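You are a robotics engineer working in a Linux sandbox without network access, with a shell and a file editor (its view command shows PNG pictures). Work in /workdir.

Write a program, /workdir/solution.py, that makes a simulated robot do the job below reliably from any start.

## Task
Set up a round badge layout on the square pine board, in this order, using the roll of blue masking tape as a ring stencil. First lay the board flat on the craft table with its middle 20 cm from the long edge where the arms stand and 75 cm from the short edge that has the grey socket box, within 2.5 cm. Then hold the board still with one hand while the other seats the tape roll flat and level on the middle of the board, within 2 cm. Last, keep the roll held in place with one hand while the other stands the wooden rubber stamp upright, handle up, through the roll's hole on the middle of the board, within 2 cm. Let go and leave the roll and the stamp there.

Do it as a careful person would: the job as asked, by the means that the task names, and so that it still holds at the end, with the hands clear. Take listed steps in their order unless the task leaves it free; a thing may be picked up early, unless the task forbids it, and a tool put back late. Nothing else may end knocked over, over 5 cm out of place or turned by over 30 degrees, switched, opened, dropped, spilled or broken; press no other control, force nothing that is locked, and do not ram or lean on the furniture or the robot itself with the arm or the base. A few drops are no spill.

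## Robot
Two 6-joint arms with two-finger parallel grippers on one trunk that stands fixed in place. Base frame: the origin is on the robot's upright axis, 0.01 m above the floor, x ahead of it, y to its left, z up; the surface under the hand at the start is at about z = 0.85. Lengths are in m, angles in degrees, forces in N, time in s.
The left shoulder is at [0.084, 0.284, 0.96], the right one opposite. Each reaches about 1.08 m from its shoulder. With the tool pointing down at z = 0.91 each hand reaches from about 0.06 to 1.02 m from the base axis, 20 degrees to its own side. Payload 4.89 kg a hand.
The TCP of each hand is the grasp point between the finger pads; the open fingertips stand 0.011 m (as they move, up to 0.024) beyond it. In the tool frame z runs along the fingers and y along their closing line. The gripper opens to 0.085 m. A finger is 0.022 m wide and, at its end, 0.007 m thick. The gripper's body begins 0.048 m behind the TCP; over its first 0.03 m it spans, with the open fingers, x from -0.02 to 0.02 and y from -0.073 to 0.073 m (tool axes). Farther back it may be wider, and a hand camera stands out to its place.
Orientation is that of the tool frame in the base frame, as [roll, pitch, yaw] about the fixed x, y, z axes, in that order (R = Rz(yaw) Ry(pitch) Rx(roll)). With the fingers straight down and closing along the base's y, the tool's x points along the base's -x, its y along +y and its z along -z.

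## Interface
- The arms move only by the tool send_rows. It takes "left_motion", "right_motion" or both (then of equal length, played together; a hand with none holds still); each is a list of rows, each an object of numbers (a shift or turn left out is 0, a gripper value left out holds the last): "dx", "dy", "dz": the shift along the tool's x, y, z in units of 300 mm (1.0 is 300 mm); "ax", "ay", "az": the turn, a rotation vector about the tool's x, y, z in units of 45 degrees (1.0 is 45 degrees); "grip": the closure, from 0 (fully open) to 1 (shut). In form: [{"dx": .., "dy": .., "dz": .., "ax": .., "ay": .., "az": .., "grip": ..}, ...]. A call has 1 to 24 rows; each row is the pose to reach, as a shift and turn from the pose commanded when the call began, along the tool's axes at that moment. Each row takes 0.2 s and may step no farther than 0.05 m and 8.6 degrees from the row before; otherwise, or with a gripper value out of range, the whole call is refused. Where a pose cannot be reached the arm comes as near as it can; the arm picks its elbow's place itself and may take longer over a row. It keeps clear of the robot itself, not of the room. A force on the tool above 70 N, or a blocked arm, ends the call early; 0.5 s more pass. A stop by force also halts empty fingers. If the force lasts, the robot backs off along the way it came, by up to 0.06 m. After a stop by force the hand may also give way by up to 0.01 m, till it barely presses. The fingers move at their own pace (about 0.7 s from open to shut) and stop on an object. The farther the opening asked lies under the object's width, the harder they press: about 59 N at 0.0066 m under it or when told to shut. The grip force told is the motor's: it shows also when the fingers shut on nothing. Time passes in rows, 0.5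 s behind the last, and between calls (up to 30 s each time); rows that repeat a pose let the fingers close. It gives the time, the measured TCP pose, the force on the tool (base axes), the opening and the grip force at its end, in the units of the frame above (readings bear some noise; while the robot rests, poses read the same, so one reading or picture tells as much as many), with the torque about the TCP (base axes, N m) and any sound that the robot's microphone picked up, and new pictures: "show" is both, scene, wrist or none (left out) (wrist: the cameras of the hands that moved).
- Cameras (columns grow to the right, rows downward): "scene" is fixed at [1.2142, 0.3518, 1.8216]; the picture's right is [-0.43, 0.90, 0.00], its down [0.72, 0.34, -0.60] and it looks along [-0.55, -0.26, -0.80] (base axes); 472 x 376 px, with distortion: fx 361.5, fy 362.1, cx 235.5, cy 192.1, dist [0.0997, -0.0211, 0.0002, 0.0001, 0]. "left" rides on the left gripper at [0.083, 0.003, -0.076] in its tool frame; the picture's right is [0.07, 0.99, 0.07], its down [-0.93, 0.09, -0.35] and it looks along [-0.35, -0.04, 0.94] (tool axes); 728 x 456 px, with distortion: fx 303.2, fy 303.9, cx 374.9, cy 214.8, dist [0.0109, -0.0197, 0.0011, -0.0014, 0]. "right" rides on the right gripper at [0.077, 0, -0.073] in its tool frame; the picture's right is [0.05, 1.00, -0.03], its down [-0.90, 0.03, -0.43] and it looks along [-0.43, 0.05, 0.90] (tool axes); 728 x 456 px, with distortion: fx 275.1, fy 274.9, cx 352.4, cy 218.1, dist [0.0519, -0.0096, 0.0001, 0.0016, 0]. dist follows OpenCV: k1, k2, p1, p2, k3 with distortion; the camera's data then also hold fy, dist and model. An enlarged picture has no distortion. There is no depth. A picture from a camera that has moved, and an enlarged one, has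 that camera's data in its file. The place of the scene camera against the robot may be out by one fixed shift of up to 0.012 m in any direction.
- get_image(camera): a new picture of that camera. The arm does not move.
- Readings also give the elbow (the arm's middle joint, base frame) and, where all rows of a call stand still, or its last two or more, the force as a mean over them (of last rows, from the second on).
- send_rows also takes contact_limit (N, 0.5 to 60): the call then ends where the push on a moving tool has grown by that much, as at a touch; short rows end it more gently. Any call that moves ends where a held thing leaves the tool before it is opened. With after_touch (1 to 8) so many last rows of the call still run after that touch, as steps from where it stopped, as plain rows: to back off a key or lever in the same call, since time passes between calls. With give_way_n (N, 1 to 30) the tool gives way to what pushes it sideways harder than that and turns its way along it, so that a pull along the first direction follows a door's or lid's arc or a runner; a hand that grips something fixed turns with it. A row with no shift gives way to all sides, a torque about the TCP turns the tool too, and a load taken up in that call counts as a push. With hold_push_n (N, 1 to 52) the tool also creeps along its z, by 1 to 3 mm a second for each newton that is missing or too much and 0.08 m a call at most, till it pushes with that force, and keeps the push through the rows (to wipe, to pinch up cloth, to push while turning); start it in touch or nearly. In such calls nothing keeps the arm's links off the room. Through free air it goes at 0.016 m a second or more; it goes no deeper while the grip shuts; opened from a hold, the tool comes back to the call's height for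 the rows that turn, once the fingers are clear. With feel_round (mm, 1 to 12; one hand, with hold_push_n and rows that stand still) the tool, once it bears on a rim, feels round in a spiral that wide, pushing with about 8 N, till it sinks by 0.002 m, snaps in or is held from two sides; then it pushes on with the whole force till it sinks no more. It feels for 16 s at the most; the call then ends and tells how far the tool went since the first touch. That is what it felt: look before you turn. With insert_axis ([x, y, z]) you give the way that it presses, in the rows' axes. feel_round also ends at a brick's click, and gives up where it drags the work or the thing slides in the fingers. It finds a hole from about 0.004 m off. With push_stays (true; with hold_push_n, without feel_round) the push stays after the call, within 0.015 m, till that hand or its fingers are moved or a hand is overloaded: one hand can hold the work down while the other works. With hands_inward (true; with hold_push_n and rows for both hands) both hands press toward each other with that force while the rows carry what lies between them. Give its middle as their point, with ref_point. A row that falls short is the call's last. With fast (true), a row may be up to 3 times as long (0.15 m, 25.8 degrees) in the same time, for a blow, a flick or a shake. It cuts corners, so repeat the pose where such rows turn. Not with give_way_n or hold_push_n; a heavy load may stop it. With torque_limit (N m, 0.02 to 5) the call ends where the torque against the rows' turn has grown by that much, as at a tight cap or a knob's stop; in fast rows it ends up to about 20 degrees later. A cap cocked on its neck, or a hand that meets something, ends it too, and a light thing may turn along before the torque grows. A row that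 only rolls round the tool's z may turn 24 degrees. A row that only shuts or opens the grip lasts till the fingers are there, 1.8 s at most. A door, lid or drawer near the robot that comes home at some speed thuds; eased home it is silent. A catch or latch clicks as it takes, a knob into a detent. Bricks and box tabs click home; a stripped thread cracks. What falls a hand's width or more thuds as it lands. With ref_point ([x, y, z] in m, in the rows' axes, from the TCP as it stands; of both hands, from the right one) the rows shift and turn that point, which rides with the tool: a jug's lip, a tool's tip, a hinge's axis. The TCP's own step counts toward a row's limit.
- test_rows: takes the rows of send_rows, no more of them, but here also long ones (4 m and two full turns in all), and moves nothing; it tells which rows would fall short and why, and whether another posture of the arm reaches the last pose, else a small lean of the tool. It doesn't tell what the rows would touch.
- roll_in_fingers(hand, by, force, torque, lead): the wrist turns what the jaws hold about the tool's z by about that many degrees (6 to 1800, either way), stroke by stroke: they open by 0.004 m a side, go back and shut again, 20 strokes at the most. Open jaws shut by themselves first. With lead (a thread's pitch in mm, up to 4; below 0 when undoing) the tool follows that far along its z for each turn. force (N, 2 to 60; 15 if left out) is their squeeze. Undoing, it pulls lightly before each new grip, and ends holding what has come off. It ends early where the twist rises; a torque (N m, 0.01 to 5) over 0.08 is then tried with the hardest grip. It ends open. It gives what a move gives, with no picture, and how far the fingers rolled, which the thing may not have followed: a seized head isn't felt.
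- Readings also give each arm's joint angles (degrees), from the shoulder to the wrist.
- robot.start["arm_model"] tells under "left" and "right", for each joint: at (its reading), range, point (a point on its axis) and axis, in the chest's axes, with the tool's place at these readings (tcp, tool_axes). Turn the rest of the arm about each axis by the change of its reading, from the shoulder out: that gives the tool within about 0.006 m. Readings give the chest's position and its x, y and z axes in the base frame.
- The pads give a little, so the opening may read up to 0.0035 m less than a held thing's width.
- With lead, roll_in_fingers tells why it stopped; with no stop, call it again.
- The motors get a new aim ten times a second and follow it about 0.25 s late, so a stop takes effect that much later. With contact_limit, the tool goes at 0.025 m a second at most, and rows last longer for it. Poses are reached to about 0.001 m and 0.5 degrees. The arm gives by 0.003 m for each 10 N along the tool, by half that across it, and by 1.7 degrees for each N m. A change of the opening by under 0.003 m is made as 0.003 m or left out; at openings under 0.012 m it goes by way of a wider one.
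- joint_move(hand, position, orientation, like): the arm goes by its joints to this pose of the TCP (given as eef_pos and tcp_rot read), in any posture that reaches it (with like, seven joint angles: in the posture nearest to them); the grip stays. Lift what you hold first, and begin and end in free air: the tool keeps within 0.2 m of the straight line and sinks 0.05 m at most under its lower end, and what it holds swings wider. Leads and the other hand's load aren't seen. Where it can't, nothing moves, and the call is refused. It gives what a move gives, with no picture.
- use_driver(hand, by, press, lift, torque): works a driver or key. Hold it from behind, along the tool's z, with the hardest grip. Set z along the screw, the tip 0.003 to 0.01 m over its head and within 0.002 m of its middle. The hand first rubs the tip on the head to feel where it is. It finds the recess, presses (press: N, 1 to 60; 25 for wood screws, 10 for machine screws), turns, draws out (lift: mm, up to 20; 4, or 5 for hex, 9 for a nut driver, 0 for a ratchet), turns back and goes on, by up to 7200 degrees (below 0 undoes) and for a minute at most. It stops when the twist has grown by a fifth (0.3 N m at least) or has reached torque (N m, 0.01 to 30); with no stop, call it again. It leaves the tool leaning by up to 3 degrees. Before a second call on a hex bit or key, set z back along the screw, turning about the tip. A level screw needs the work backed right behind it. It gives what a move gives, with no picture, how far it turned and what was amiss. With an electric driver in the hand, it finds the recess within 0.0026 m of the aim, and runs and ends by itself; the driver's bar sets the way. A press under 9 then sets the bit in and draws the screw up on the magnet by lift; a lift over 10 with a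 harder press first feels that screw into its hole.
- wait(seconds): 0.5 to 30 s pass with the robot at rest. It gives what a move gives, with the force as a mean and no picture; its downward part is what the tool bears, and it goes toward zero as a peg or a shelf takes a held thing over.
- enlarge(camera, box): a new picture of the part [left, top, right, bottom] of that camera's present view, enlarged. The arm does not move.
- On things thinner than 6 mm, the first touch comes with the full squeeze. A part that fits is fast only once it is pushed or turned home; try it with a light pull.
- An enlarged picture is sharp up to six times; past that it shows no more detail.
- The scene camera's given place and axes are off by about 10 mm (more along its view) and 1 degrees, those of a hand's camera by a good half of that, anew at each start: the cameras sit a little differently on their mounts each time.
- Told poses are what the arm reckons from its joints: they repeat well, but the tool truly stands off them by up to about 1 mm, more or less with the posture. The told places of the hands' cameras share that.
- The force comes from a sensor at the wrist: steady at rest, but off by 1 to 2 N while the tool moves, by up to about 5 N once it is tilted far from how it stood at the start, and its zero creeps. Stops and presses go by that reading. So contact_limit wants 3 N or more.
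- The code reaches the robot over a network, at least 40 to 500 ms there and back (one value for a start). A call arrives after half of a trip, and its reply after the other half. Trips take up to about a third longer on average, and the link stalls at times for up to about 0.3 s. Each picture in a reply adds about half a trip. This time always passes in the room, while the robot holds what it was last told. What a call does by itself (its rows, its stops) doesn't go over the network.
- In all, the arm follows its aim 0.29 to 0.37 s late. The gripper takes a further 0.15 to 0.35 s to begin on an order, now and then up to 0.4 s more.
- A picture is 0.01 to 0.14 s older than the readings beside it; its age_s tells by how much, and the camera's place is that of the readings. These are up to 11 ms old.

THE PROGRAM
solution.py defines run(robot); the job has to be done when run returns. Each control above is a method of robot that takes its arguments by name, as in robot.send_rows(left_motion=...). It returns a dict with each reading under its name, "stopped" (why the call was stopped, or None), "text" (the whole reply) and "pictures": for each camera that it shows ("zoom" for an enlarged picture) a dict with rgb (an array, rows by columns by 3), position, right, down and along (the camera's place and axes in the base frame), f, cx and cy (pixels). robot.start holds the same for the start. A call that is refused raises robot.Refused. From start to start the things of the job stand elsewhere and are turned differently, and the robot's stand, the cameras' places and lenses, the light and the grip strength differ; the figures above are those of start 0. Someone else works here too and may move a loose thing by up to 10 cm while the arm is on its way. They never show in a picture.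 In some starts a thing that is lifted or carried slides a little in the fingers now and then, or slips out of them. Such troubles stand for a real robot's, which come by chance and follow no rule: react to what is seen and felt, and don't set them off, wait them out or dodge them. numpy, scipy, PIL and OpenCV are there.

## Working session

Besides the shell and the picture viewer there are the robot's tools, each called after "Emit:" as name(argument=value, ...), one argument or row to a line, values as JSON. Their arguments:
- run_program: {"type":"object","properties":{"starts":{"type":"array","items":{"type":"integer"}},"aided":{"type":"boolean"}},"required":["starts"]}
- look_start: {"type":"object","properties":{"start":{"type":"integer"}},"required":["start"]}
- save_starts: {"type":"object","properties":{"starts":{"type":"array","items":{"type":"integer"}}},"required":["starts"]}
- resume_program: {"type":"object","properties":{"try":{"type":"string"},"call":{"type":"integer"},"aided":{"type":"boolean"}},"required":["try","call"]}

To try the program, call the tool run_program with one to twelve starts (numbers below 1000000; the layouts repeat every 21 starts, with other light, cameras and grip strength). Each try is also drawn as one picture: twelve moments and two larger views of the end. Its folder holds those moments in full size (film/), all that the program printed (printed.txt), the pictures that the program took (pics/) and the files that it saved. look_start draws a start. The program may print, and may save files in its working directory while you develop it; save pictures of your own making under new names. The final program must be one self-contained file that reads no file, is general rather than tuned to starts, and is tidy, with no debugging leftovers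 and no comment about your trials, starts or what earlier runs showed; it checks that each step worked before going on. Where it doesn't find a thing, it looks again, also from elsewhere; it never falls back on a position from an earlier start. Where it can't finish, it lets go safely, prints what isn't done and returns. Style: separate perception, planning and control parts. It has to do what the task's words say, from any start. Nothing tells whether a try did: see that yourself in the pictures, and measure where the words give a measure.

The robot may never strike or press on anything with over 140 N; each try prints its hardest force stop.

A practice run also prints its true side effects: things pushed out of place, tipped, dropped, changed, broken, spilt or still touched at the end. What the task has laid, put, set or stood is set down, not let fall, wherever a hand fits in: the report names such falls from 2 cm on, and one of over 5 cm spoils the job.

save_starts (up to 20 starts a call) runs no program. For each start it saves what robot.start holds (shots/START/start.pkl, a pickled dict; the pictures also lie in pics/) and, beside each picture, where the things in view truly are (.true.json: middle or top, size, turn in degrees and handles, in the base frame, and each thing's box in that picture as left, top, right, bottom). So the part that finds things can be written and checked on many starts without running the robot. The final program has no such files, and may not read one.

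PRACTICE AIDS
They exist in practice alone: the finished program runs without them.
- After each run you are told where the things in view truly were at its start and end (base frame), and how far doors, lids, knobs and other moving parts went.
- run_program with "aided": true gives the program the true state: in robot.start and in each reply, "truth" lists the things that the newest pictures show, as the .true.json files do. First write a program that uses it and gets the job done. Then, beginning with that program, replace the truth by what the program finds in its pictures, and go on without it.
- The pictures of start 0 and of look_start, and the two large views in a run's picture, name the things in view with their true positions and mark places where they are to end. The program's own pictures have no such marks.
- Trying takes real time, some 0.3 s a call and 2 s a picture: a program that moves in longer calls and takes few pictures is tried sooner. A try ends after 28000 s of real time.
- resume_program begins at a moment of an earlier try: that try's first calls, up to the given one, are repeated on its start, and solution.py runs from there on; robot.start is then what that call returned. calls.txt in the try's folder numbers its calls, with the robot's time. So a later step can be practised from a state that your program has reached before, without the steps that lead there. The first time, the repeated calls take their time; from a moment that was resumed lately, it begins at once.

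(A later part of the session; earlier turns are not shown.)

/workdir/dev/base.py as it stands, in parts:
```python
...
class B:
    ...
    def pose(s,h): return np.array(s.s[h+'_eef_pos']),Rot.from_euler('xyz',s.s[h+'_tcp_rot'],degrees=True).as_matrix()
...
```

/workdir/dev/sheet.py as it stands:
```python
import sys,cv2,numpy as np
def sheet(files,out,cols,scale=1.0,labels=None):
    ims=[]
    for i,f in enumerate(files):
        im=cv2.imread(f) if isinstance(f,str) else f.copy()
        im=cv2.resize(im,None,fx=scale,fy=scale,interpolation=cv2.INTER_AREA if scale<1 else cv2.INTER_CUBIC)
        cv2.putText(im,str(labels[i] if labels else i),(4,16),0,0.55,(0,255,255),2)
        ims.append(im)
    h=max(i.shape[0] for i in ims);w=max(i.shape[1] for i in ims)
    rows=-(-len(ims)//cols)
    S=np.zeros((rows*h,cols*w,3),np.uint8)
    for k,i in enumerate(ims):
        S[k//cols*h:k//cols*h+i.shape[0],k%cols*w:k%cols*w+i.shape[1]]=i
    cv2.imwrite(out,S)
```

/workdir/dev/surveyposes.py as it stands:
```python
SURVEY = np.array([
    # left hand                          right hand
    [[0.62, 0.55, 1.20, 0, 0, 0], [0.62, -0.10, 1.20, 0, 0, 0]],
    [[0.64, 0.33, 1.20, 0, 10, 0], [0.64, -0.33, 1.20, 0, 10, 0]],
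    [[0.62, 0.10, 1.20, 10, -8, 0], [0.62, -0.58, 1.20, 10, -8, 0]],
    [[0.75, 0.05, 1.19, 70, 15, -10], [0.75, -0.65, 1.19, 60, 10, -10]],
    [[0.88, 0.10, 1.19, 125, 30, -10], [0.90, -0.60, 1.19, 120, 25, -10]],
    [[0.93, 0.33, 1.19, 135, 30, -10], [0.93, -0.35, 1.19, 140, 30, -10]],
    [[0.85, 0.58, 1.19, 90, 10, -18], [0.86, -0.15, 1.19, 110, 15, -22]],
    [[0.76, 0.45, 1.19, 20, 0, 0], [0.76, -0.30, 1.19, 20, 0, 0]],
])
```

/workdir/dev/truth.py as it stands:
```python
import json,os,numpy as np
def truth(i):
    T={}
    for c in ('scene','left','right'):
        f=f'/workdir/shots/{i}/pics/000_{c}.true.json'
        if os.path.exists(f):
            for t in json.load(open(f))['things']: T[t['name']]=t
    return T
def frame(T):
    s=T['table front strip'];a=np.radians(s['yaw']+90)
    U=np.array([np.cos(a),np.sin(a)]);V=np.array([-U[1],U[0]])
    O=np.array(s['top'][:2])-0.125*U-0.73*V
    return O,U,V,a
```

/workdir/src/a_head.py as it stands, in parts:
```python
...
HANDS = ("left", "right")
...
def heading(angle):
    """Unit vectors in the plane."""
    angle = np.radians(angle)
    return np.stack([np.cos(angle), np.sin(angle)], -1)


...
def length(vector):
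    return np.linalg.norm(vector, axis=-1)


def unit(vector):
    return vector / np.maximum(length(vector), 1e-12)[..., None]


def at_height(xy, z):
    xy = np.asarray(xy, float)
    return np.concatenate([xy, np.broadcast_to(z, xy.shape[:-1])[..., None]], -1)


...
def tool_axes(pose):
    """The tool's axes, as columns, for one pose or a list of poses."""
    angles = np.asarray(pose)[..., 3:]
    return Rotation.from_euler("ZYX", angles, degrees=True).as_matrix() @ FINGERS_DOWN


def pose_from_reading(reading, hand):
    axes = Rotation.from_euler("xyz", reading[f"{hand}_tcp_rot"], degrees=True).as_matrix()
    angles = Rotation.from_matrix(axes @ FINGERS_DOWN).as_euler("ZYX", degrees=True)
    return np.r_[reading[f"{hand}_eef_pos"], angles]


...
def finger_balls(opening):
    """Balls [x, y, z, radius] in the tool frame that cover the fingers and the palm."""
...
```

Emit:
run_program(
  starts=[0,1,2,3,4,5,6,7,8,9,10,11],
  aided=true,
)

```text
start 0: the program ran to its end; ended at 26 s after 9 calls; force stops 0; side effects: none; picture: runs/008_start0/film.png
truly, at the start (base frame, m): square pine plaque middle [0.699, 0.506, 0.856], turned -178.0 degrees; table front strip top [0.682, 0.07, 0.85], turned -85.0 degrees; masking tape middle [0.627, -0.156, 0.863], turned 164.0 degrees; rubber stamp middle [0.79, -0.175, 0.889], turned -97.0 degrees; wide flat glue brush middle [0.886, 0.19, 0.856], turned 62.0 degrees; short speckled paper offcut middle [0.906, 0.597, 0.85], its own corners [[0.956, 0.574, 0.85], [0.873, 0.62, 0.85], [0.855, 0.618, 0.85], [0.951, 0.564, 0.85]], 100% lying open
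truly, at the end (base frame, m): 
right [ 4.e-04  1.e-04 -5.e-04  2.e-01 -1.e-01  3.e-01] None
right [ 3.e-04  2.e-04  4.e-04 -3.e-01  1.e-01 -4.e-01] None
right [-7.e-04 -1.e-04 -4.e-04  2.e-01  2.e-01 -1.e-01] None
right [ 3.e-04  1.e-04  5.e-04 -1.e-01  3.e-01  2.e-01] None

start 1: the program ran to its end; ended at 26 s after 9 calls; force stops 0; side effects: none; picture: runs/008_start1/film.png
truly, at the start (base frame, m): square pine plaque middle [0.738, 0.362, 0.858], turned 164.0 degrees; table front strip top [0.747, 0.007, 0.852], turned -92.0 degrees; masking tape middle [0.751, -0.222, 0.865], turned 112.0 degrees; rubber stamp middle [0.755, -0.399, 0.891], turned -93.0 degrees
truly, at the end (base frame, m): 
truly, parts that move: heat tool switch slides from 0 (shut) to 9 (open) mm: 0 at the start, 0 to 0 on the way, 0 at the end
right [ 0.0008  0.0002 -0.0006  0.      0.1    -0.    ] None
right [-0.0004 -0.001   0.0005  0.     -0.2     0.1   ] None
right [-0.0011  0.001   0.0013 -0.      0.3    -0.1   ] None
right [ 1.e-03  1.e-04 -2.e-04 -2.e-01 -1.e-01 -2.e-01] None
left [-1.e-04  4.e-04  1.e-04 -2.e-01  3.e-01  1.e-01] None
right [-0.0008  0.0009  0.      0.1    -0.2    -0.1   ] None
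left [-8.e-04 -1.e-04  1.e-03  3.e-01 -1.e-01 -0.e+00] None
right [-4.e-04 -3.e-04 -4.e-04  3.e-01  4.e-01 -0.e+00] None
left [-0.0003 -0.0009  0.0004 -0.1     0.1     0.2   ] None
right [-8.e-04 -3.e-04 -2.e-04 -3.e-01  0.e+00  4.e-01] None

start 2: the program ran to its end; ended at 31 s after 9 calls; force stops 0; side effects: none; picture: runs/008_start2/film.png
truly, at the start (base frame, m): square pine plaque middle [0.726, 0.272, 0.873], turned 102.0 degrees; table front strip top [0.731, 0.052, 0.867], turned -89.0 degrees; masking tape middle [0.71, -0.248, 0.88], turned -101.0 degrees; rubber stamp middle [0.754, -0.442, 0.906], turned -70.0 degrees
truly, at the end (base frame, m): square pine plaque middle [0.726, 0.272, 0.873], turned 102.0 degrees; table front strip top [0.731, 0.052, 0.867], turned -89.0 degrees; masking tape middle [0.71, -0.248, 0.88], turned -101.0 degrees; rubber stamp middle [0.754, -0.442, 0.906], turned -70.0 degrees; glue bottle nozzle cap middle [0.913, 0.461, 1.07], turned -49.0 degrees; big white glue bottle middle [0.913, 0.461, 0.961], turned -49.0 degrees; dark blue felt squeegee middle [0.944, -0.214, 0.87], turned -126.0 degrees; short speckled paper offcut middle [0.991, 0.562, 0.868], its own corners [[1.039, 0.536, 0.868], [0.959, 0.588, 0.868], [0.942, 0.587, 0.868], [1.034, 0.526, 0.868]], 100% lying open; heat tool switch middle [1.083, -0.424, 0.924], slid to 0.0 (shut 0.0, open 0.009); round paint brush middle [1.015, -0.142, 0.875], turned -15.0 degrees; heat tool plug middle [0.953, -0.619, 0.939], turned -179.0 degrees; craft heat tool middle [1.06, -0.424, 0.893], turned -179.0 degrees
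truly, parts that move: heat tool switch slides from 0 (shut) to 9 (open) mm: 0 at the start, 0 to 0 on the way, 0 at the end

start 3: the program ran to its end; ended at 29 s after 9 calls; force stops 0; side effects: none; picture: runs/008_start3/film.png
truly, at the start (base frame, m): square pine plaque middle [0.667, 0.289, 0.871], turned 7.0 degrees; table front strip top [0.675, 0.055, 0.865], turned -92.0 degrees; masking tape middle [0.75, -0.138, 0.877], turned 19.0 degrees; rubber stamp middle [0.735, -0.31, 0.904], turned -75.0 degrees; stain bottle nozzle cap middle [0.609, -0.43, 1.041], turned 68.0 degrees; brown stain squeeze bottle middle [0.612, -0.432, 0.945], turned 68.0 degrees; wide flat glue brush middle [0.868, 0.205, 0.871], turned 22.0 degrees; lid middle [0.72, 0.585, 0.978], turned 123.0 degrees; tea tin middle [0.72, 0.585, 0.925], turned 123.0 degrees
truly, at the end (base frame, m): square pine plaque middle [0.667, 0.289, 0.871], turned 7.0 degrees; table front strip top [0.675, 0.055, 0.865], turned -92.0 degrees; masking tape middle [0.75, -0.138, 0.877], turned 19.0 degrees; rubber stamp middle [0.735, -0.31, 0.904], turned -75.0 degrees; lid middle [0.72, 0.585, 0.978], turned 123.0 degrees; stain bottle nozzle cap middle [0.609, -0.43, 1.041], turned 68.0 degrees; tea tin middle [0.72, 0.585, 0.925], turned 123.0 degrees; brown stain squeeze bottle middle [0.612, -0.432, 0.945], turned 68.0 degrees; dark blue felt squeegee middle [0.936, -0.25, 0.867], turned -74.0 degrees; heat tool switch middle [1.009, -0.434, 0.921], slid to 0.0 (shut 0.0, open 0.009); short speckled paper offcut middle [0.954, 0.555, 0.865], its own corners [[1.001, 0.527, 0.865], [0.923, 0.581, 0.865], [0.906, 0.581, 0.865], [0.995, 0.517, 0.865]], 100%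 lying open; craft heat tool middle [0.987, -0.434, 0.89], turned 178.0 degrees; round paint brush middle [0.951, -0.15, 0.872], turned -17.0 degrees; wide flat glue brush middle [0.868, 0.205, 0.871], turned 22.0 degrees; heat tool plug middle [0.872, -0.624, 0.937], turned 179.0 degrees; sanding sponge middle [1.046, 0.502, 0.877]
truly, parts that move: heat tool switch slides from 0 (shut) to 9 (open) mm: 0 at the start, 0 to 0 on the way, 0 at the end
right [-1.e-04  2.e-04 -2.e-04 -3.e-01  2.e-01 -0.e+00] None
left [ 1.e-04  7.e-04 -4.e-04 -1.e-01  3.e-01  1.e-01] None
right [-0.0009 -0.0003  0.0008  0.1    -0.2    -0.2   ] None
left [-0.001  -0.0003  0.0018  0.3    -0.2     0.2   ] None

start 4: the program ran to its end; ended at 26 s after 9 calls; force stops 0; side effects: none; picture: runs/008_start4/film.png
truly, at the start (base frame, m): square pine plaque middle [0.805, 0.446, 0.861], turned 71.0 degrees; table front strip top [0.705, 0.103, 0.855], turned -85.0 degrees; masking tape middle [0.785, -0.261, 0.867], turned -98.0 degrees; rubber stamp middle [0.676, -0.414, 0.894], turned -97.0 degrees; mug middle [0.678, -0.092, 0.906], turned -137.0 degrees; lid middle [0.613, 0.59, 0.958], turned -130.0 degrees; tea tin middle [0.613, 0.59, 0.909], turned -130.0 degrees
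truly, at the end (base frame, m): 
left [-5.e-04  1.e-04 -1.e-04 -3.e-01 -0.e+00 -1.e-01] None
left [ 0.0008  0.0004 -0.0008  0.3    -0.2     0.2   ] None
left [-0.0008  0.0004  0.0006  0.      0.2     0.1   ] None
left [-0.0001 -0.0004  0.001   0.1     0.     -0.    ] None
left [ 0.e+00  1.e-04 -9.e-04  1.e-01 -2.e-01  3.e-01] None

start 5: the program ran to its end; ended at 30 s after 9 calls; force stops 0; side effects: none; picture: runs/008_start5/film.png
truly, at the start (base frame, m): square pine plaque middle [0.716, 0.112, 0.875], turned -118.0 degrees; table front strip top [0.745, 0.016, 0.869], turned -95.0 degrees; masking tape middle [0.71, -0.225, 0.881], turned -121.0 degrees; rubber stamp middle [0.802, -0.544, 0.908], turned -78.0 degrees
truly, at the end (base frame, m): square pine plaque middle [0.716, 0.112, 0.875], turned -118.0 degrees; table front strip top [0.745, 0.016, 0.869], turned -95.0 degrees; masking tape middle [0.71, -0.225, 0.881], turned -121.0 degrees; rubber stamp middle [0.802, -0.544, 0.908], turned -78.0 degrees; dark blue felt squeegee middle [0.972, -0.31, 0.871], turned -132.0 degrees; round paint brush middle [1.01, -0.203, 0.876], turned -20.0 degrees; heat tool switch middle [1.053, -0.49, 0.925], slid to 0.0 (shut 0.0, open 0.009); short speckled paper offcut middle [1.05, 0.501, 0.869], its own corners [[1.096, 0.47, 0.869], [1.021, 0.529, 0.869], [1.004, 0.529, 0.869], [1.09, 0.461, 0.869]], 100% lying open; craft heat tool middle [1.03, -0.488, 0.895], turned 175.0 degrees
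truly, parts that move: heat tool switch slides from 0 (shut) to 9 (open) mm: 0 at the start, 0 to 0 on the way, 0 at the end
left [-0.0006  0.0008 -0.0001 -0.1    -0.1    -0.    ] None
left [ 0.0008 -0.0009  0.0004 -0.1     0.1    -0.2   ] None
left [ 0.0009  0.0006 -0.0011  0.4     0.      0.2   ] None
left [-1.e-04 -2.e-04  1.e-04 -3.e-01 -2.e-01  0.e+00] None
left [-1.0e-03  2.0e-04 -1.7e-03  2.0e-01  2.0e-01  4.0e-01] None
left [ 0.0002 -0.0004  0.0014  0.1    -0.2    -0.    ] None
right [ 0.      0.0004 -0.0005 -0.1     0.2    -0.2   ] None
right [ 7.0e-04 -2.0e-04  1.1e-03  1.0e-01  0.0e+00  3.0e-01] None

start 6: the program ran to its end; ended at 26 s after 9 calls; force stops 0; side effects: none; picture: runs/008_start6/film.png
truly, at the start (base frame, m): square pine plaque middle [0.727, 0.267, 0.861], turned -86.0 degrees; table front strip top [0.736, 0.07, 0.855], turned -85.0 degrees; masking tape middle [0.842, -0.15, 0.867], turned -1.0 degrees; rubber stamp middle [0.775, -0.375, 0.894], turned -86.0 degrees
truly, at the end (base frame, m): 
truly, parts that move: heat tool switch slides from 0 (shut) to 9 (open) mm: 0 at the start, 0 to 0 on the way, 0 at the end
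right [ 0.0003  0.      0.0005 -0.1     0.3     0.1   ] None
right [-0.0006  0.0003 -0.0003  0.     -0.1    -0.3   ] None
right [0.0004 0.0005 0.0004 0.3    0.     0.2   ] None
right [ 6.e-04 -1.e-04  1.e-04 -4.e-01  0.e+00 -3.e-01] None

start 7: the program ran to its end; ended at 27 s after 9 calls; force stops 0; side effects: none; picture: runs/008_start7/film.png
truly, at the start (base frame, m): square pine plaque middle [0.733, 0.268, 0.874], turned 89.0 degrees; table front strip top [0.725, -0.044, 0.868], turned -93.0 degrees; masking tape middle [0.802, -0.504, 0.881], turned -94.0 degrees; rubber stamp middle [0.711, -0.543, 0.907], turned -97.0 degrees; mug middle [0.677, -0.282, 0.919], turned -113.0 degrees
truly, at the end (base frame, m): square pine plaque middle [0.733, 0.268, 0.874], turned 89.0 degrees; table front strip top [0.725, -0.044, 0.868], turned -93.0 degrees; masking tape middle [0.802, -0.504, 0.881], turned -94.0 degrees; rubber stamp middle [0.711, -0.543, 0.907], turned -97.0 degrees; mug middle [0.677, -0.282, 0.919], turned -113.0 degrees; dark blue felt squeegee middle [0.936, -0.328, 0.871], turned -156.0 degrees; round paint brush middle [0.997, -0.254, 0.876], turned -18.0 degrees; short speckled paper offcut middle [1.013, 0.451, 0.868], its own corners [[1.06, 0.422, 0.868], [0.983, 0.478, 0.868], [0.966, 0.478, 0.868], [1.054, 0.412, 0.868]], 100% lying open; steel teaspoon middle [1.123, -0.298, 0.94], turned -75.0 degrees
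truly, parts that move: heat tool switch slides from 0 (shut) to 9 (open) mm: 0 at the start, 0 to 0 on the way, 0 at the end
left [-0.001   0.0004  0.0003  0.1     0.     -0.    ] None
right [ 4.e-04 -1.e-04 -3.e-04  1.e-01  3.e-01  0.e+00] None
right [-0.0003 -0.0004  0.0009 -0.2    -0.2    -0.1   ] None
right [ 0.      0.0008  0.     -0.1     0.1    -0.3   ] None
left [ 0.0009 -0.0009 -0.0002  0.     -0.1    -0.2   ] None
left [-0.0003  0.001   0.0005 -0.1     0.1     0.1   ] None
right [ 0.0005 -0.0004  0.0008  0.2     0.1    -0.1   ] None

start 8: the program ran to its end; ended at 31 s after 9 calls; force stops 0; side effects: none; picture: runs/008_start8/film.png
truly, at the start (base frame, m): 
truly, at the end (base frame, m): 
truly, parts that move: heat tool switch slides from 0 (shut) to 9 (open) mm: 0 at the start, 0 to 0 on the way, 0 at the end
left [-0.0006  0.0008  0.0003  0.      0.     -0.1   ] None
left [ 0.0002 -0.0013 -0.0008  0.      0.1     0.1   ] None
right [ 1.e-04 -5.e-04  1.e-04 -3.e-01  0.e+00  2.e-01] None
right [0.     0.0009 0.0003 0.3    0.2    0.    ] None
left [ 0.0008  0.0008  0.0005 -0.1    -0.1     0.    ] None
left [-7.e-04  1.e-04 -2.e-04 -1.e-01  3.e-01  1.e-01] None
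left [-0.0012 -0.0006  0.0008  0.3    -0.3    -0.    ] None
right [ 0.001   0.0001 -0.0001  0.1    -0.1    -0.1   ] None
right [-2.e-04  5.e-04  5.e-04 -3.e-01 -2.e-01 -1.e-01] None

start 9: the program ran to its end; ended at 31 s after 9 calls; force stops 0; side effects: none; picture: runs/008_start9/film.png
truly, at the start (base frame, m): square pine plaque middle [0.796, 0.382, 0.87], turned -179.0 degrees; table front strip top [0.744, 0.008, 0.864], turned -88.0 degrees; masking tape middle [0.723, -0.326, 0.876], turned -35.0 degrees; rubber stamp middle [0.775, -0.45, 0.903], turned -74.0 degrees; stain bottle nozzle cap middle [0.787, -0.166, 1.04], turned 133.0 degrees; brown stain squeeze bottle middle [0.789, -0.164, 0.944], turned 133.0 degrees; dark blue felt squeegee middle [0.945, -0.223, 0.866], turned -95.0 degrees
truly, at the end (base frame, m): square pine plaque middle [0.796, 0.382, 0.87], turned -179.0 degrees; table front strip top [0.744, 0.008, 0.864], turned -88.0 degrees; masking tape middle [0.723, -0.326, 0.876], turned -35.0 degrees; rubber stamp middle [0.775, -0.45, 0.903], turned -74.0 degrees; stain bottle nozzle cap middle [0.787, -0.166, 1.04], turned 133.0 degrees; brown stain squeeze bottle middle [0.789, -0.164, 0.944], turned 133.0 degrees; lid middle [0.669, 0.649, 0.972], turned 139.0 degrees; tea tin middle [0.669, 0.649, 0.921], turned 139.0 degrees; dark blue felt squeegee middle [0.945, -0.223, 0.866], turned -95.0 degrees; short speckled paper offcut middle [0.995, 0.523, 0.864], its own corners [[1.044, 0.498, 0.864], [0.963, 0.548, 0.864], [0.945, 0.546, 0.864], [1.038, 0.488, 0.864]], 100% lying open; round paint brush middle [1.031, -0.181, 0.871], turned -14.0 degrees
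truly, parts that move: heat tool switch slides from 0 (shut) to 9 (open) mm: 0 at the start, 0 to 0 on the way, 0 at the end
right [-0.0005  0.001  -0.0003 -0.      0.      0.    ] None
left [ 0.0003  0.0013 -0.0007 -0.2     0.2     0.2   ] None
left [-0.0015 -0.001   0.002   0.3    -0.2    -0.    ] None
right [ 7.e-04 -5.e-04  2.e-04  0.e+00  3.e-01 -0.e+00] None
right [-4.e-04  2.e-04 -4.e-04 -1.e-01  2.e-01  3.e-01] None

start 10: the program ran to its end; ended at 27 s after 9 calls; force stops 0; side effects: none; picture: runs/008_start10/film.png
truly, at the start (base frame, m): square pine plaque middle [0.771, 0.35, 0.859], turned 88.0 degrees; table front strip top [0.682, 0.01, 0.853], turned -94.0 degrees; masking tape middle [0.637, -0.156, 0.865], turned -127.0 degrees; rubber stamp middle [0.723, -0.578, 0.892], turned -113.0 degrees; dark blue felt squeegee middle [0.872, -0.281, 0.855], turned -82.0 degrees
truly, at the end (base frame, m): square pine plaque middle [0.771, 0.35, 0.859], turned 88.0 degrees; table front strip top [0.682, 0.01, 0.853], turned -94.0 degrees; masking tape middle [0.637, -0.156, 0.865], turned -127.0 degrees; rubber stamp middle [0.723, -0.578, 0.892], turned -113.0 degrees; dark blue felt squeegee middle [0.872, -0.281, 0.855], turned -82.0 degrees; round paint brush middle [0.949, -0.206, 0.86], turned -20.0 degrees; short speckled paper offcut middle [0.982, 0.498, 0.853], its own corners [[1.029, 0.468, 0.853], [0.953, 0.526, 0.853], [0.936, 0.526, 0.853], [1.022, 0.458, 0.853]], 100% lying open; heat tool switch middle [0.994, -0.493, 0.909], slid to 0.0 (shut 0.0, open 0.009); steel teaspoon middle [1.058, -0.216, 0.924], turned -103.0 degrees; craft heat tool middle [0.971, -0.491, 0.878], turned 176.0 degrees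; white tea mug middle [1.079, -0.197, 0.912], turned -89.0 degrees
truly, parts that move: heat tool switch slides from 0 (shut) to 9 (open) mm: 0 at the start, 0 to 0 on the way, 0 at the end
left [ 1.e-04 -2.e-04 -1.e-04  0.e+00  0.e+00  3.e-01] None
left [ 0.      0.0002  0.0012  0.1     0.     -0.2   ] None
right [ 2.e-04  0.e+00  1.e-04 -2.e-01  3.e-01 -0.e+00] None
right [-1.e-04  8.e-04  7.e-04  0.e+00 -3.e-01 -1.e-01] None
left [-1.e-04  1.e-04 -5.e-04 -1.e-01  1.e-01  4.e-01] None
right [-1.2e-03  1.0e-04 -1.0e-04  2.0e-01  3.0e-01 -1.0e-01] None
left [-0.0008 -0.0004  0.0008  0.3    -0.4    -0.1   ] None
right [ 0.e+00  4.e-04  1.e-04 -1.e-01 -1.e-01  3.e-01] None

start 11: the program ran to its end; ended at 27 s after 9 calls; force stops 0; side effects: none; picture: runs/008_start11/film.png
truly, at the start (base frame, m): square pine plaque middle [0.737, 0.461, 0.867], turned 74.0 degrees; table front strip top [0.693, 0.051, 0.861], turned -87.0 degrees; masking tape middle [0.647, -0.177, 0.873], turned -35.0 degrees; rubber stamp middle [0.659, -0.488, 0.9], turned -80.0 degrees; glue stick middle [0.675, -0.341, 0.909], turned 170.0 degrees; ink bottle cap middle [0.831, -0.187, 0.985], turned -76.0 degrees; black ink bottle middle [0.831, -0.187, 0.925], turned -76.0 degrees
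truly, at the end (base frame, m): square pine plaque middle [0.737, 0.461, 0.867], turned 74.0 degrees; table front strip top [0.693, 0.051, 0.861], turned -87.0 degrees; masking tape middle [0.647, -0.177, 0.873], turned -35.0 degrees; rubber stamp middle [0.659, -0.488, 0.9], turned -80.0 degrees; ink bottle cap middle [0.831, -0.187, 0.985], turned -76.0 degrees; glue stick middle [0.675, -0.341, 0.909], turned 170.0 degrees; black ink bottle middle [0.831, -0.187, 0.925], turned -76.0 degrees; short speckled paper offcut middle [0.934, 0.57, 0.861], its own corners [[0.983, 0.546, 0.861], [0.901, 0.595, 0.861], [0.884, 0.593, 0.861], [0.978, 0.536, 0.861]], 100% lying open; dark blue felt squeegee middle [0.975, -0.226, 0.863], turned -67.0 degrees; lid middle [0.665, 0.788, 0.968], turned 115.0 degrees; heat tool switch middle [1.063, -0.412, 0.917], slid to 0.0 (shut 0.0, open 0.009); sanding sponge middle [1.029, 0.524, 0.873]; round paint brush middle [0.984, -0.133, 0.868], turned -13.0 degrees; craft heat tool middle [1.041, -0.413, 0.887], turned -177.0 degrees; heat tool plug middle [0.941, -0.611, 0.933], turned -177.0 degrees; thin paper offcut middle [1.049, 0.568, 0.861], its own corners [[1.067, 0.532, 0.861], [1.105, 0.555, 0.861], [1.025, 0.588, 0.861], [0.965, 0.561, 0.861]], 100% lying open
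truly, parts that move: heat tool switch slides from 0 (shut) to 9 (open) mm: 0 at the start, 0 to 0 on the way, 0 at the end
left [1.e-04 1.e-04 4.e-04 0.e+00 1.e-01 3.e-01] None
left [-1.e-04  8.e-04 -1.e-04 -3.e-01  3.e-01 -4.e-01] None
right [0.     0.0005 0.     0.3    0.     0.3   ] None
left [-1.3e-03 -1.1e-03  1.0e-04  2.0e-01  1.0e-01  3.0e-01] None
right [ 0.0004 -0.0005  0.0008 -0.3    -0.1    -0.1   ] None
right [ 6.e-04  1.e-04 -7.e-04  1.e-01 -3.e-01 -0.e+00] None
```

```bash
cd /workdir
cat > src/c1_view.py <<'E'
# ======================================================================================
# Perception
# ======================================================================================

class View:
    """One picture of a hand camera and the means to project into it."""

    def __init__(self, picture, hand, pose, opening):
        self.hand, self.pose, self.opening = hand, pose, opening
        self.rgb = np.ascontiguousarray(picture["rgb"], np.uint8)
        self.told_place = np.array(picture["position"], float)
        axes = np.array([picture["right"], picture["down"], picture["along"]], float).T
        self.told_axes = Rotation.from_matrix(axes).as_matrix()
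        self.place, self.axes = self.told_place, self.told_axes
        self.focal = np.array([picture["f"], picture.get("fy", picture["f"])], float)
        self.centre = np.array([picture["cx"], picture["cy"]], float)
        self.dist = np.array(picture.get("dist", np.zeros(5)), float)
        self.hidden = np.zeros(self.rgb.shape[:2], np.uint8)
        fingers = finger_balls(opening)
        self.hide(pose[:3] + fingers[:, :3] @ tool_axes(pose).T, fingers[:, 3] + 0.007)
        # Brightness, yellowness and redness, as logarithms: light shifts them evenly.
        red, green, blue = cv2.split(np.log(cv2.GaussianBlur(self.rgb + np.float32(6), (0, 0), 0.7)))
        self.tones = cv2.merge([(red + 2 * green + blue) / 4, (red + green) / 2 - blue, red - green])

    def correct(self, mount):
        """Apply a correction of the mount: a shift and a turn in the camera's own axes."""
        self.place = self.told_place + self.told_axes @ mount[:3]
        self.axes = self.told_axes @ Rotation.from_rotvec(mount[3:]).as_matrix()

    def hide(self, centres, radii):
        """Leave out the parts of the picture that these balls cover."""
        for centre, radius in zip(centres, radii):
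            sight = unit(centre - self.place)
            if sight @ self.axes[:, 2] > 0.35:
                side = unit(np.cross(sight, self.axes[:, 0]))
                rim = centre + radius * heading(np.arange(0, 360, 20)) @ [side, np.cross(sight, side)]
                cv2.fillPoly(self.hidden, [self.project(rim)[0].astype(np.int32)], 1)

    def project(self, points):
        """Pixels of the points, and whether each is in sight."""
        local = ((points - self.place) @ self.axes).astype(np.float32)
        depth = np.maximum(local[..., 2], 1e-3)
        x, y = local[..., 0] / depth, local[..., 1] / depth
        k1, k2, p1, p2, k3 = self.dist.tolist()
        r2 = np.minimum(x * x + y * y, 2.6)
        radial = 1 + r2 * (k1 + r2 * (k2 + r2 * k3)) + 2 * (p1 * y + p2 * x)
        pixels = np.stack([x * radial + p2 * r2, y * radial + p1 * r2], -1)
        pixels = pixels * self.focal.astype(np.float32) + self.centre.astype(np.float32)
        rows, columns = self.hidden.shape
        column = np.clip(pixels[..., 0], 0, columns - 1).astype(int)
        row = np.clip(pixels[..., 1], 0, rows - 1).astype(int)
        inside = (r2 < 2.5) & (column > 0) & (column < columns - 2) & (row > 0) & (row < rows - 2)
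        return pixels, inside & (self.hidden[row, column] == 0)

    def sample(self, points, image=None):
        """The tones, or another image of this view, at the points; and which are in sight."""
        image = self.tones if image is None else image
        pixels, seen = self.project(points)
        grid = np.resize(pixels, (seen.size // 1024 + 1, 1024, 2))
        values = cv2.remap(image, grid, None, cv2.INTER_LINEAR, borderMode=cv2.BORDER_REPLICATE)
        values = values.reshape(-1, *image.shape[2:])[:seen.size]
        return values.reshape(seen.shape + image.shape[2:]), seen

    def sight_lines(self, pixels):
        """Unit vectors through the pixels, in the camera's axes."""
        flat = ((np.asarray(pixels, float) - self.centre) / self.focal).reshape(-1, 1, 2)
        flat = cv2.undistortPointsIter(flat, np.eye(3), self.dist, None, None,
                                       (cv2.TERM_CRITERIA_COUNT, 20, 0))
        return unit(at_height(flat[:, 0], 1))


def matched_sight_lines(views):
    """Features that two pictures share: the pictures' numbers and the two sight lines."""
    sift, features = cv2.SIFT_create(1500, contrastThreshold=0.012), []
    for view in views:
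        grey = cv2.createCLAHE(2.0, (6, 4)).apply(cv2.cvtColor(view.rgb, cv2.COLOR_RGB2GRAY))
        points, marks = sift.detectAndCompute(grey, 1 - view.hidden)
        features.append((view.sight_lines([point.pt for point in points]),
                         np.sqrt(marks / marks.sum(1, keepdims=True))))
    numbers, lines = [], []
    for i, j in combinations(range(len(views)), 2):
        for best, second in cv2.BFMatcher().knnMatch(features[i][1], features[j][1], k=2):
            if best.distance < 0.75 * second.distance:
                numbers.append((i, j))
                lines.append((features[i][0][best.queryIdx], features[j][0][best.trainIdx]))
    return np.array(numbers), np.array(lines)


def calibrate_mount(views):
    """The mount correction that makes matched sight lines meet, and where they meet."""
    numbers, lines = matched_sight_lines(views)
    usual = np.r_[[0.005] * 3, [0.01] * 3]

    def rays(mount):
        for view in views:
            view.correct(mount)
        axes = np.array([view.axes for view in views])[numbers]
        return (np.array([view.place for view in views])[numbers],
                np.einsum("mkij,mkj->mki", axes, lines))

    def misses(mount):
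        origin, ray = rays(mount)
        normal = np.cross((origin[:, 1] - origin[:, 0])[:, None], ray)
        return views[0].focal[0] * (normal[:, 0] * ray[:, 1]).sum(1) / length(length(normal))

    mount = np.zeros(6)
    for gate, scale in ((15, 3.0), (4, 0.8), (1.5, 0.4)):
        keep = np.abs(misses(mount)) < gate
        mount = least_squares(lambda m: np.r_[misses(m)[keep], 0.3 * scale * m / usual], mount,
                              loss="cauchy", f_scale=scale, x_scale=usual).x
    origin, ray = rays(mount)
    normal = np.cross(ray[:, 0], ray[:, 1])
    far = (np.cross(origin[:, 1] - origin[:, 0], ray[:, 1]) * normal).sum(1) / length(normal) ** 2
    good = (np.abs(misses(mount)) < 1) & (length(normal) > 0.2) & (far > 0)
    return mount, (origin[:, 0] + far[:, None] * ray[:, 0])[good]


E
cat > dev/lib.py <<'E'
import glob,pickle,sys,time
sys.path.insert(0,'/workdir/dev')
for f in sorted(glob.glob('/workdir/src/*.py')): exec(compile(open(f).read(),f,'exec'))
from truth import truth,frame
from sheet import sheet
np.set_printoptions(suppress=True,precision=4,linewidth=200)
def tr(i):
    T={}
    for k in (i%21+21,i%21):
        if k<40: T.update(truth(k))
    return T
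def load_survey(i):
    R=pickle.load(open(sorted(glob.glob(f'/workdir/runs/*_start{i}/survey.pkl'))[-1],'rb'))
    return {h:[View(r['pictures'][h],h,pose_from_reading(r,h),r[h+'_width']) for r in R if h in r['pictures']] for h in HANDS}
E
cd dev; cat > t_cal.py <<'E'
from lib import *
ims=[]
for i in map(int,sys.argv[1:]):
    V=load_survey(i);T=tr(i);z=T['table front strip']['top'][2] if T else .86
    M={};PP=[]
    for h in HANDS:
        t=time.time();m,P=calibrate_mount(V[h]);t=time.time()-t
        M[h]=m;PP.append(P)
        m1,_=calibrate_mount(V[h][::2]);m2,_=calibrate_mount(V[h][1::2])
        dz=(P[:,2]-z)*1000;hist=np.histogram(dz,np.arange(-5,16,2))[0]
        print(i,h[0],len(P),(m*1000).round(1),((m1-m2)*1000).round(1),hist,round(t,1))
    pickle.dump((M,np.vstack(PP)),open(f'cal{i}.pkl','wb'))
E
python3 t_cal.py 0 1 2 3 4 5 6 7 8 9 10 11
```

```text
0 l 3030 [ -3.4   5.6 -13.5  -8.3   8.4  -7.3] [-0.2 -1.2  0.9 -1.8 -0.6 -0.7] [ 89 362 550 385 414 117  60  70  58  27] 1.0
0 r 812 [ 1.3  1.2 12.1  3.3  0.8  8.6] [ 2.3 -4.9 17.  -2.6 -2.3  0. ] [ 66 155 120  72  20  16   7   9   8   8] 0.8
1 l 2163 [  4.    5.9 -15.7 -11.3   0.1   4.1] [-0.8 -4.6  2.3 -4.6 -1.2 -2.4] [ 47 168 629 270 216 281  41  72  65  30] 0.9
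1 r 940 [ 1.9  2.  -2.6 -2.5 -3.9 -0. ] [ 1.2 -1.4  3.3 -1.1 -0.9  0.9] [108 146  99  48  25   7  15  19  21  12] 0.8
2 l 2129 [ 1.3  0.2  8.3 -0.7  2.8 -0.8] [-0.3 -0.5  0.1 -0.6  0.4 -1. ] [ 19  73 429 529 169 205 227  51  71  57] 0.9
2 r 1210 [  3.6   0.3   3.7  -3.2 -11.5   3. ] [-0.5 -0.4  4.3  0.4  0.  -0.9] [ 19  48 104 257 123  86  28  11  13  30] 0.8
3 l 1427 [ -4.4   1.3 -13.9  -2.8  -2.4   5.7] [-0.2  0.8 -0.6  0.3  0.2 -0.4] [ 56 146 148 272 255  66  54  81  28  17] 0.8
3 r 657 [-3.5 -7.6 -1.1 -5.5  8.   6.3] [ 0.9 -2.  -1.4 -3.5 -0.1  4. ] [12 26 63 59 41 26 21 22 32 34] 0.8
4 l 2126 [-0.1  9.3 -5.8 -1.   6.7 -3.1] [ 0.9  1.6 -6.1  1.  -1.4 -1.7] [ 29  43 133 242 172 256 181  90  90 125] 0.9
4 r 1198 [-3.4  7.1  8.3 -1.5  0.7  6.3] [-0.6 -0.6 -2.5 -1.8 -0.5 -3.6] [  6  20 187 163  50  24  10  13   5   8] 0.9
5 l 2476 [-4.5 -1.3  1.3 10.   6.9 -1.4] [-0.7  0.4 -3.2  0.3  0.7 -1.2] [ 86 391 453 179 409 265  72  73  86  10] 0.9
5 r 1630 [ 4.1  1.1  7.7 -4.1  2.   2.6] [ 0.7  0.1  0.6 -0.   0.1 -0.8] [ 49 159 362 174  71  46  26  42  59  20] 0.8
6 l 2663 [-7.7 -0.5 -3.7 -1.2 -3.1  4.6] [-2.3 -1.4  2.4 -0.4  2.  -2.8] [294 481 272 419 181  82  79 109  41  22] 0.8
6 r 2095 [ 4.3 -0.6  7.3 -9.8  0.6 12.6] [-0.1 -0.5 -7.6 -0.8  0.5 -1.1] [ 18  57 223 391 136  50  31  11  46  37] 0.9
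7 l 1485 [ 4.6  2.6  9.2  0.1 -8.7  3.7] [ 0.2 -1.3  0.1 -2.7 -1.   0.8] [ 28  69 162  92 215 352  84  51  73  32] 0.8
7 r 1308 [ 0.5 -3.5  1.5 -3.9  7.9 -7. ] [-0.1  0.8  1.5  1.3  0.2  0.5] [ 37 130 323 172  67  29  11  31  35  23] 0.8
8 l 2516 [ 1.   7.5  6.4 -1.1  7.6  5.8] [ 0.1  1.9 -2.5  2.1 -0.3  0.5] [ 60 228 424 315 422 187  85  94 123  48] 1.0
8 r 1230 [-1.3  0.6  1.6 -3.7  2.8 -3.2] [ 1.5 -3.  -1.3 -4.3 -2.9  1.3] [ 45 176 400 218  82  35  17  18  33  22] 0.9
9 l 1152 [ 1.1 -2.2 13.6 -1.1 -1.1  3.8] [  2.4   8.1 -10.5   3.8   0.8   3.7] [ 58 145 132 101 154  62  56  91  49  18] 0.8
9 r 1276 [-5.6  6.1 17.9  0.9 -2.9 -2.2] [-0.9 -0.3  0.3  0.8  0.2 -2.1] [ 38  99 251 127  52  28  21   7   7  12] 0.9
10 l 2394 [ -3.8   6.8   7.5   1.3   7.8 -10.4] [-0.7  1.1 -1.8  1.   1.   0.2] [ 49 214 439 249 603 122  46  90 104  30] 1.0
10 r 703 [ 1.6 -3.   4.6  3.4 -0.6 -7.2] [-0.1  1.9 -1.2 -1.2  0.1  0.1] [ 27  59 147  71  25  27  18  18  26  16] 1.0
11 l 1959 [-3.2  0.8 -0.6  1.   2.4 -6.5] [-0.1 -1.5  0.7 -2.8 -1.  -3. ] [ 23 116 391 231 422 156  66  55 101  32] 0.9
11 r 1681 [-7.2 -2.1  0.5 -2.   0.9 -3.9] [-0.2 -1.4  5.  -1.6 -0.2  1.1] [ 46 253 265 104  52  19  11  15  19  11] 1.0
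```

```bash
cd /workdir/dev; cat >> lib.py <<'E'
def cal_survey(i):
    V=load_survey(i);M,P=pickle.load(open(f'/workdir/dev/cal{i}.pkl','rb'))
    for h in HANDS:
        for v in V[h]: v.correct(M[h])
    return V,P
E
cat > t_mos.py <<'E'
from lib import *
import warnings;warnings.simplefilter('ignore')
ims=[];L=[]
G=np.stack(np.meshgrid(np.arange(.42,1.15,.003),np.arange(-.9,1.05,.003),indexing='ij'),-1)
for i in map(int,sys.argv[1:]):
    V,P=cal_survey(i);T=tr(i);z=T['table front strip']['top'][2];O,U,W,a=frame(T)
    uv=np.stack([(G-O)@U,(G-O)@W],-1);strip=(uv[...,0]>.02)&(uv[...,0]<.3)&(uv[...,1]>.02)&(uv[...,1]<1.4)
    S=[]
    for h in HANDS:
        for v in V[h][1:]:
            s,ok=v.sample(at_height(G,z));s=s-np.median(s[ok&strip],0);s[~ok]=np.nan;s[length(G-v.place[:2])>.55]=np.nan;S.append(s)
        # plane sweep
        sc=[];dz=np.arange(-.012,.0121,.001)
        for d in dz:
            H=[]
            for v in V[h][1:]:
                s,ok=v.sample(at_height(G,z+d),v.tones[...,0].copy());s=s-cv2.GaussianBlur(s,(0,0),2.5);ok&=strip&(length(G-v.place[:2])<.45)
                ok&=cv2.dilate(np.abs(s),np.ones((11,11)))<.15
                H.append(np.tanh(s/.02)*ok)
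            H=np.array(H);sc.append((H.sum(0)**2-(H**2).sum(0)).sum())
        print(i,h,dz[np.argmax(sc)].round(4),(np.array(sc)/max(sc)).round(2)[::3])
    m=np.nan_to_num(np.nanmedian(S,0))
    for k,g in enumerate((120,300,500)):
        im=cv2.cvtColor(np.clip(128+g*m[...,k],0,255).astype('u1'),8)
        cv2.circle(im,(int((O[1]+.9)/.003),int((O[0]-.42)/.003)),3,(0,0,255));ims.append(im);L.append(i)
sheet(ims,'../view/a.png',3,1,L)
E
python3 t_mos.py 0 2 4 6 8 9
```

```text
0 left 0.0 [0.35 0.51 0.71 0.91 1.   0.92 0.82 0.76 0.65]
0 right -0.002 [0.38 0.55 0.77 0.98 0.95 0.73 0.51 0.35 0.23]
2 left 0.002 [0.26 0.4  0.58 0.79 0.98 0.98 0.88 0.8  0.71]
2 right 0.001 [0.34 0.47 0.64 0.83 0.98 0.97 0.81 0.62 0.46]
4 left 0.003 [0.29 0.41 0.58 0.78 0.95 1.   0.99 0.97 0.91]
4 right 0.001 [0.26 0.37 0.54 0.77 0.99 0.92 0.66 0.46 0.32]
6 left -0.001 [0.54 0.71 0.88 0.98 1.   0.98 0.94 0.82 0.61]
6 right 0.001 [0.33 0.48 0.65 0.85 0.99 0.96 0.78 0.59 0.43]
8 left 0.002 [0.36 0.51 0.68 0.87 0.98 1.   0.98 0.95 0.81]
8 right 0.0 [0.35 0.5  0.68 0.88 1.   0.92 0.73 0.54 0.38]
9 left 0.009 [0.3  0.44 0.63 0.75 0.69 0.67 0.83 1.   0.77]
9 right -0.001 [0.39 0.53 0.72 0.93 1.   0.85 0.63 0.45 0.32]
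```

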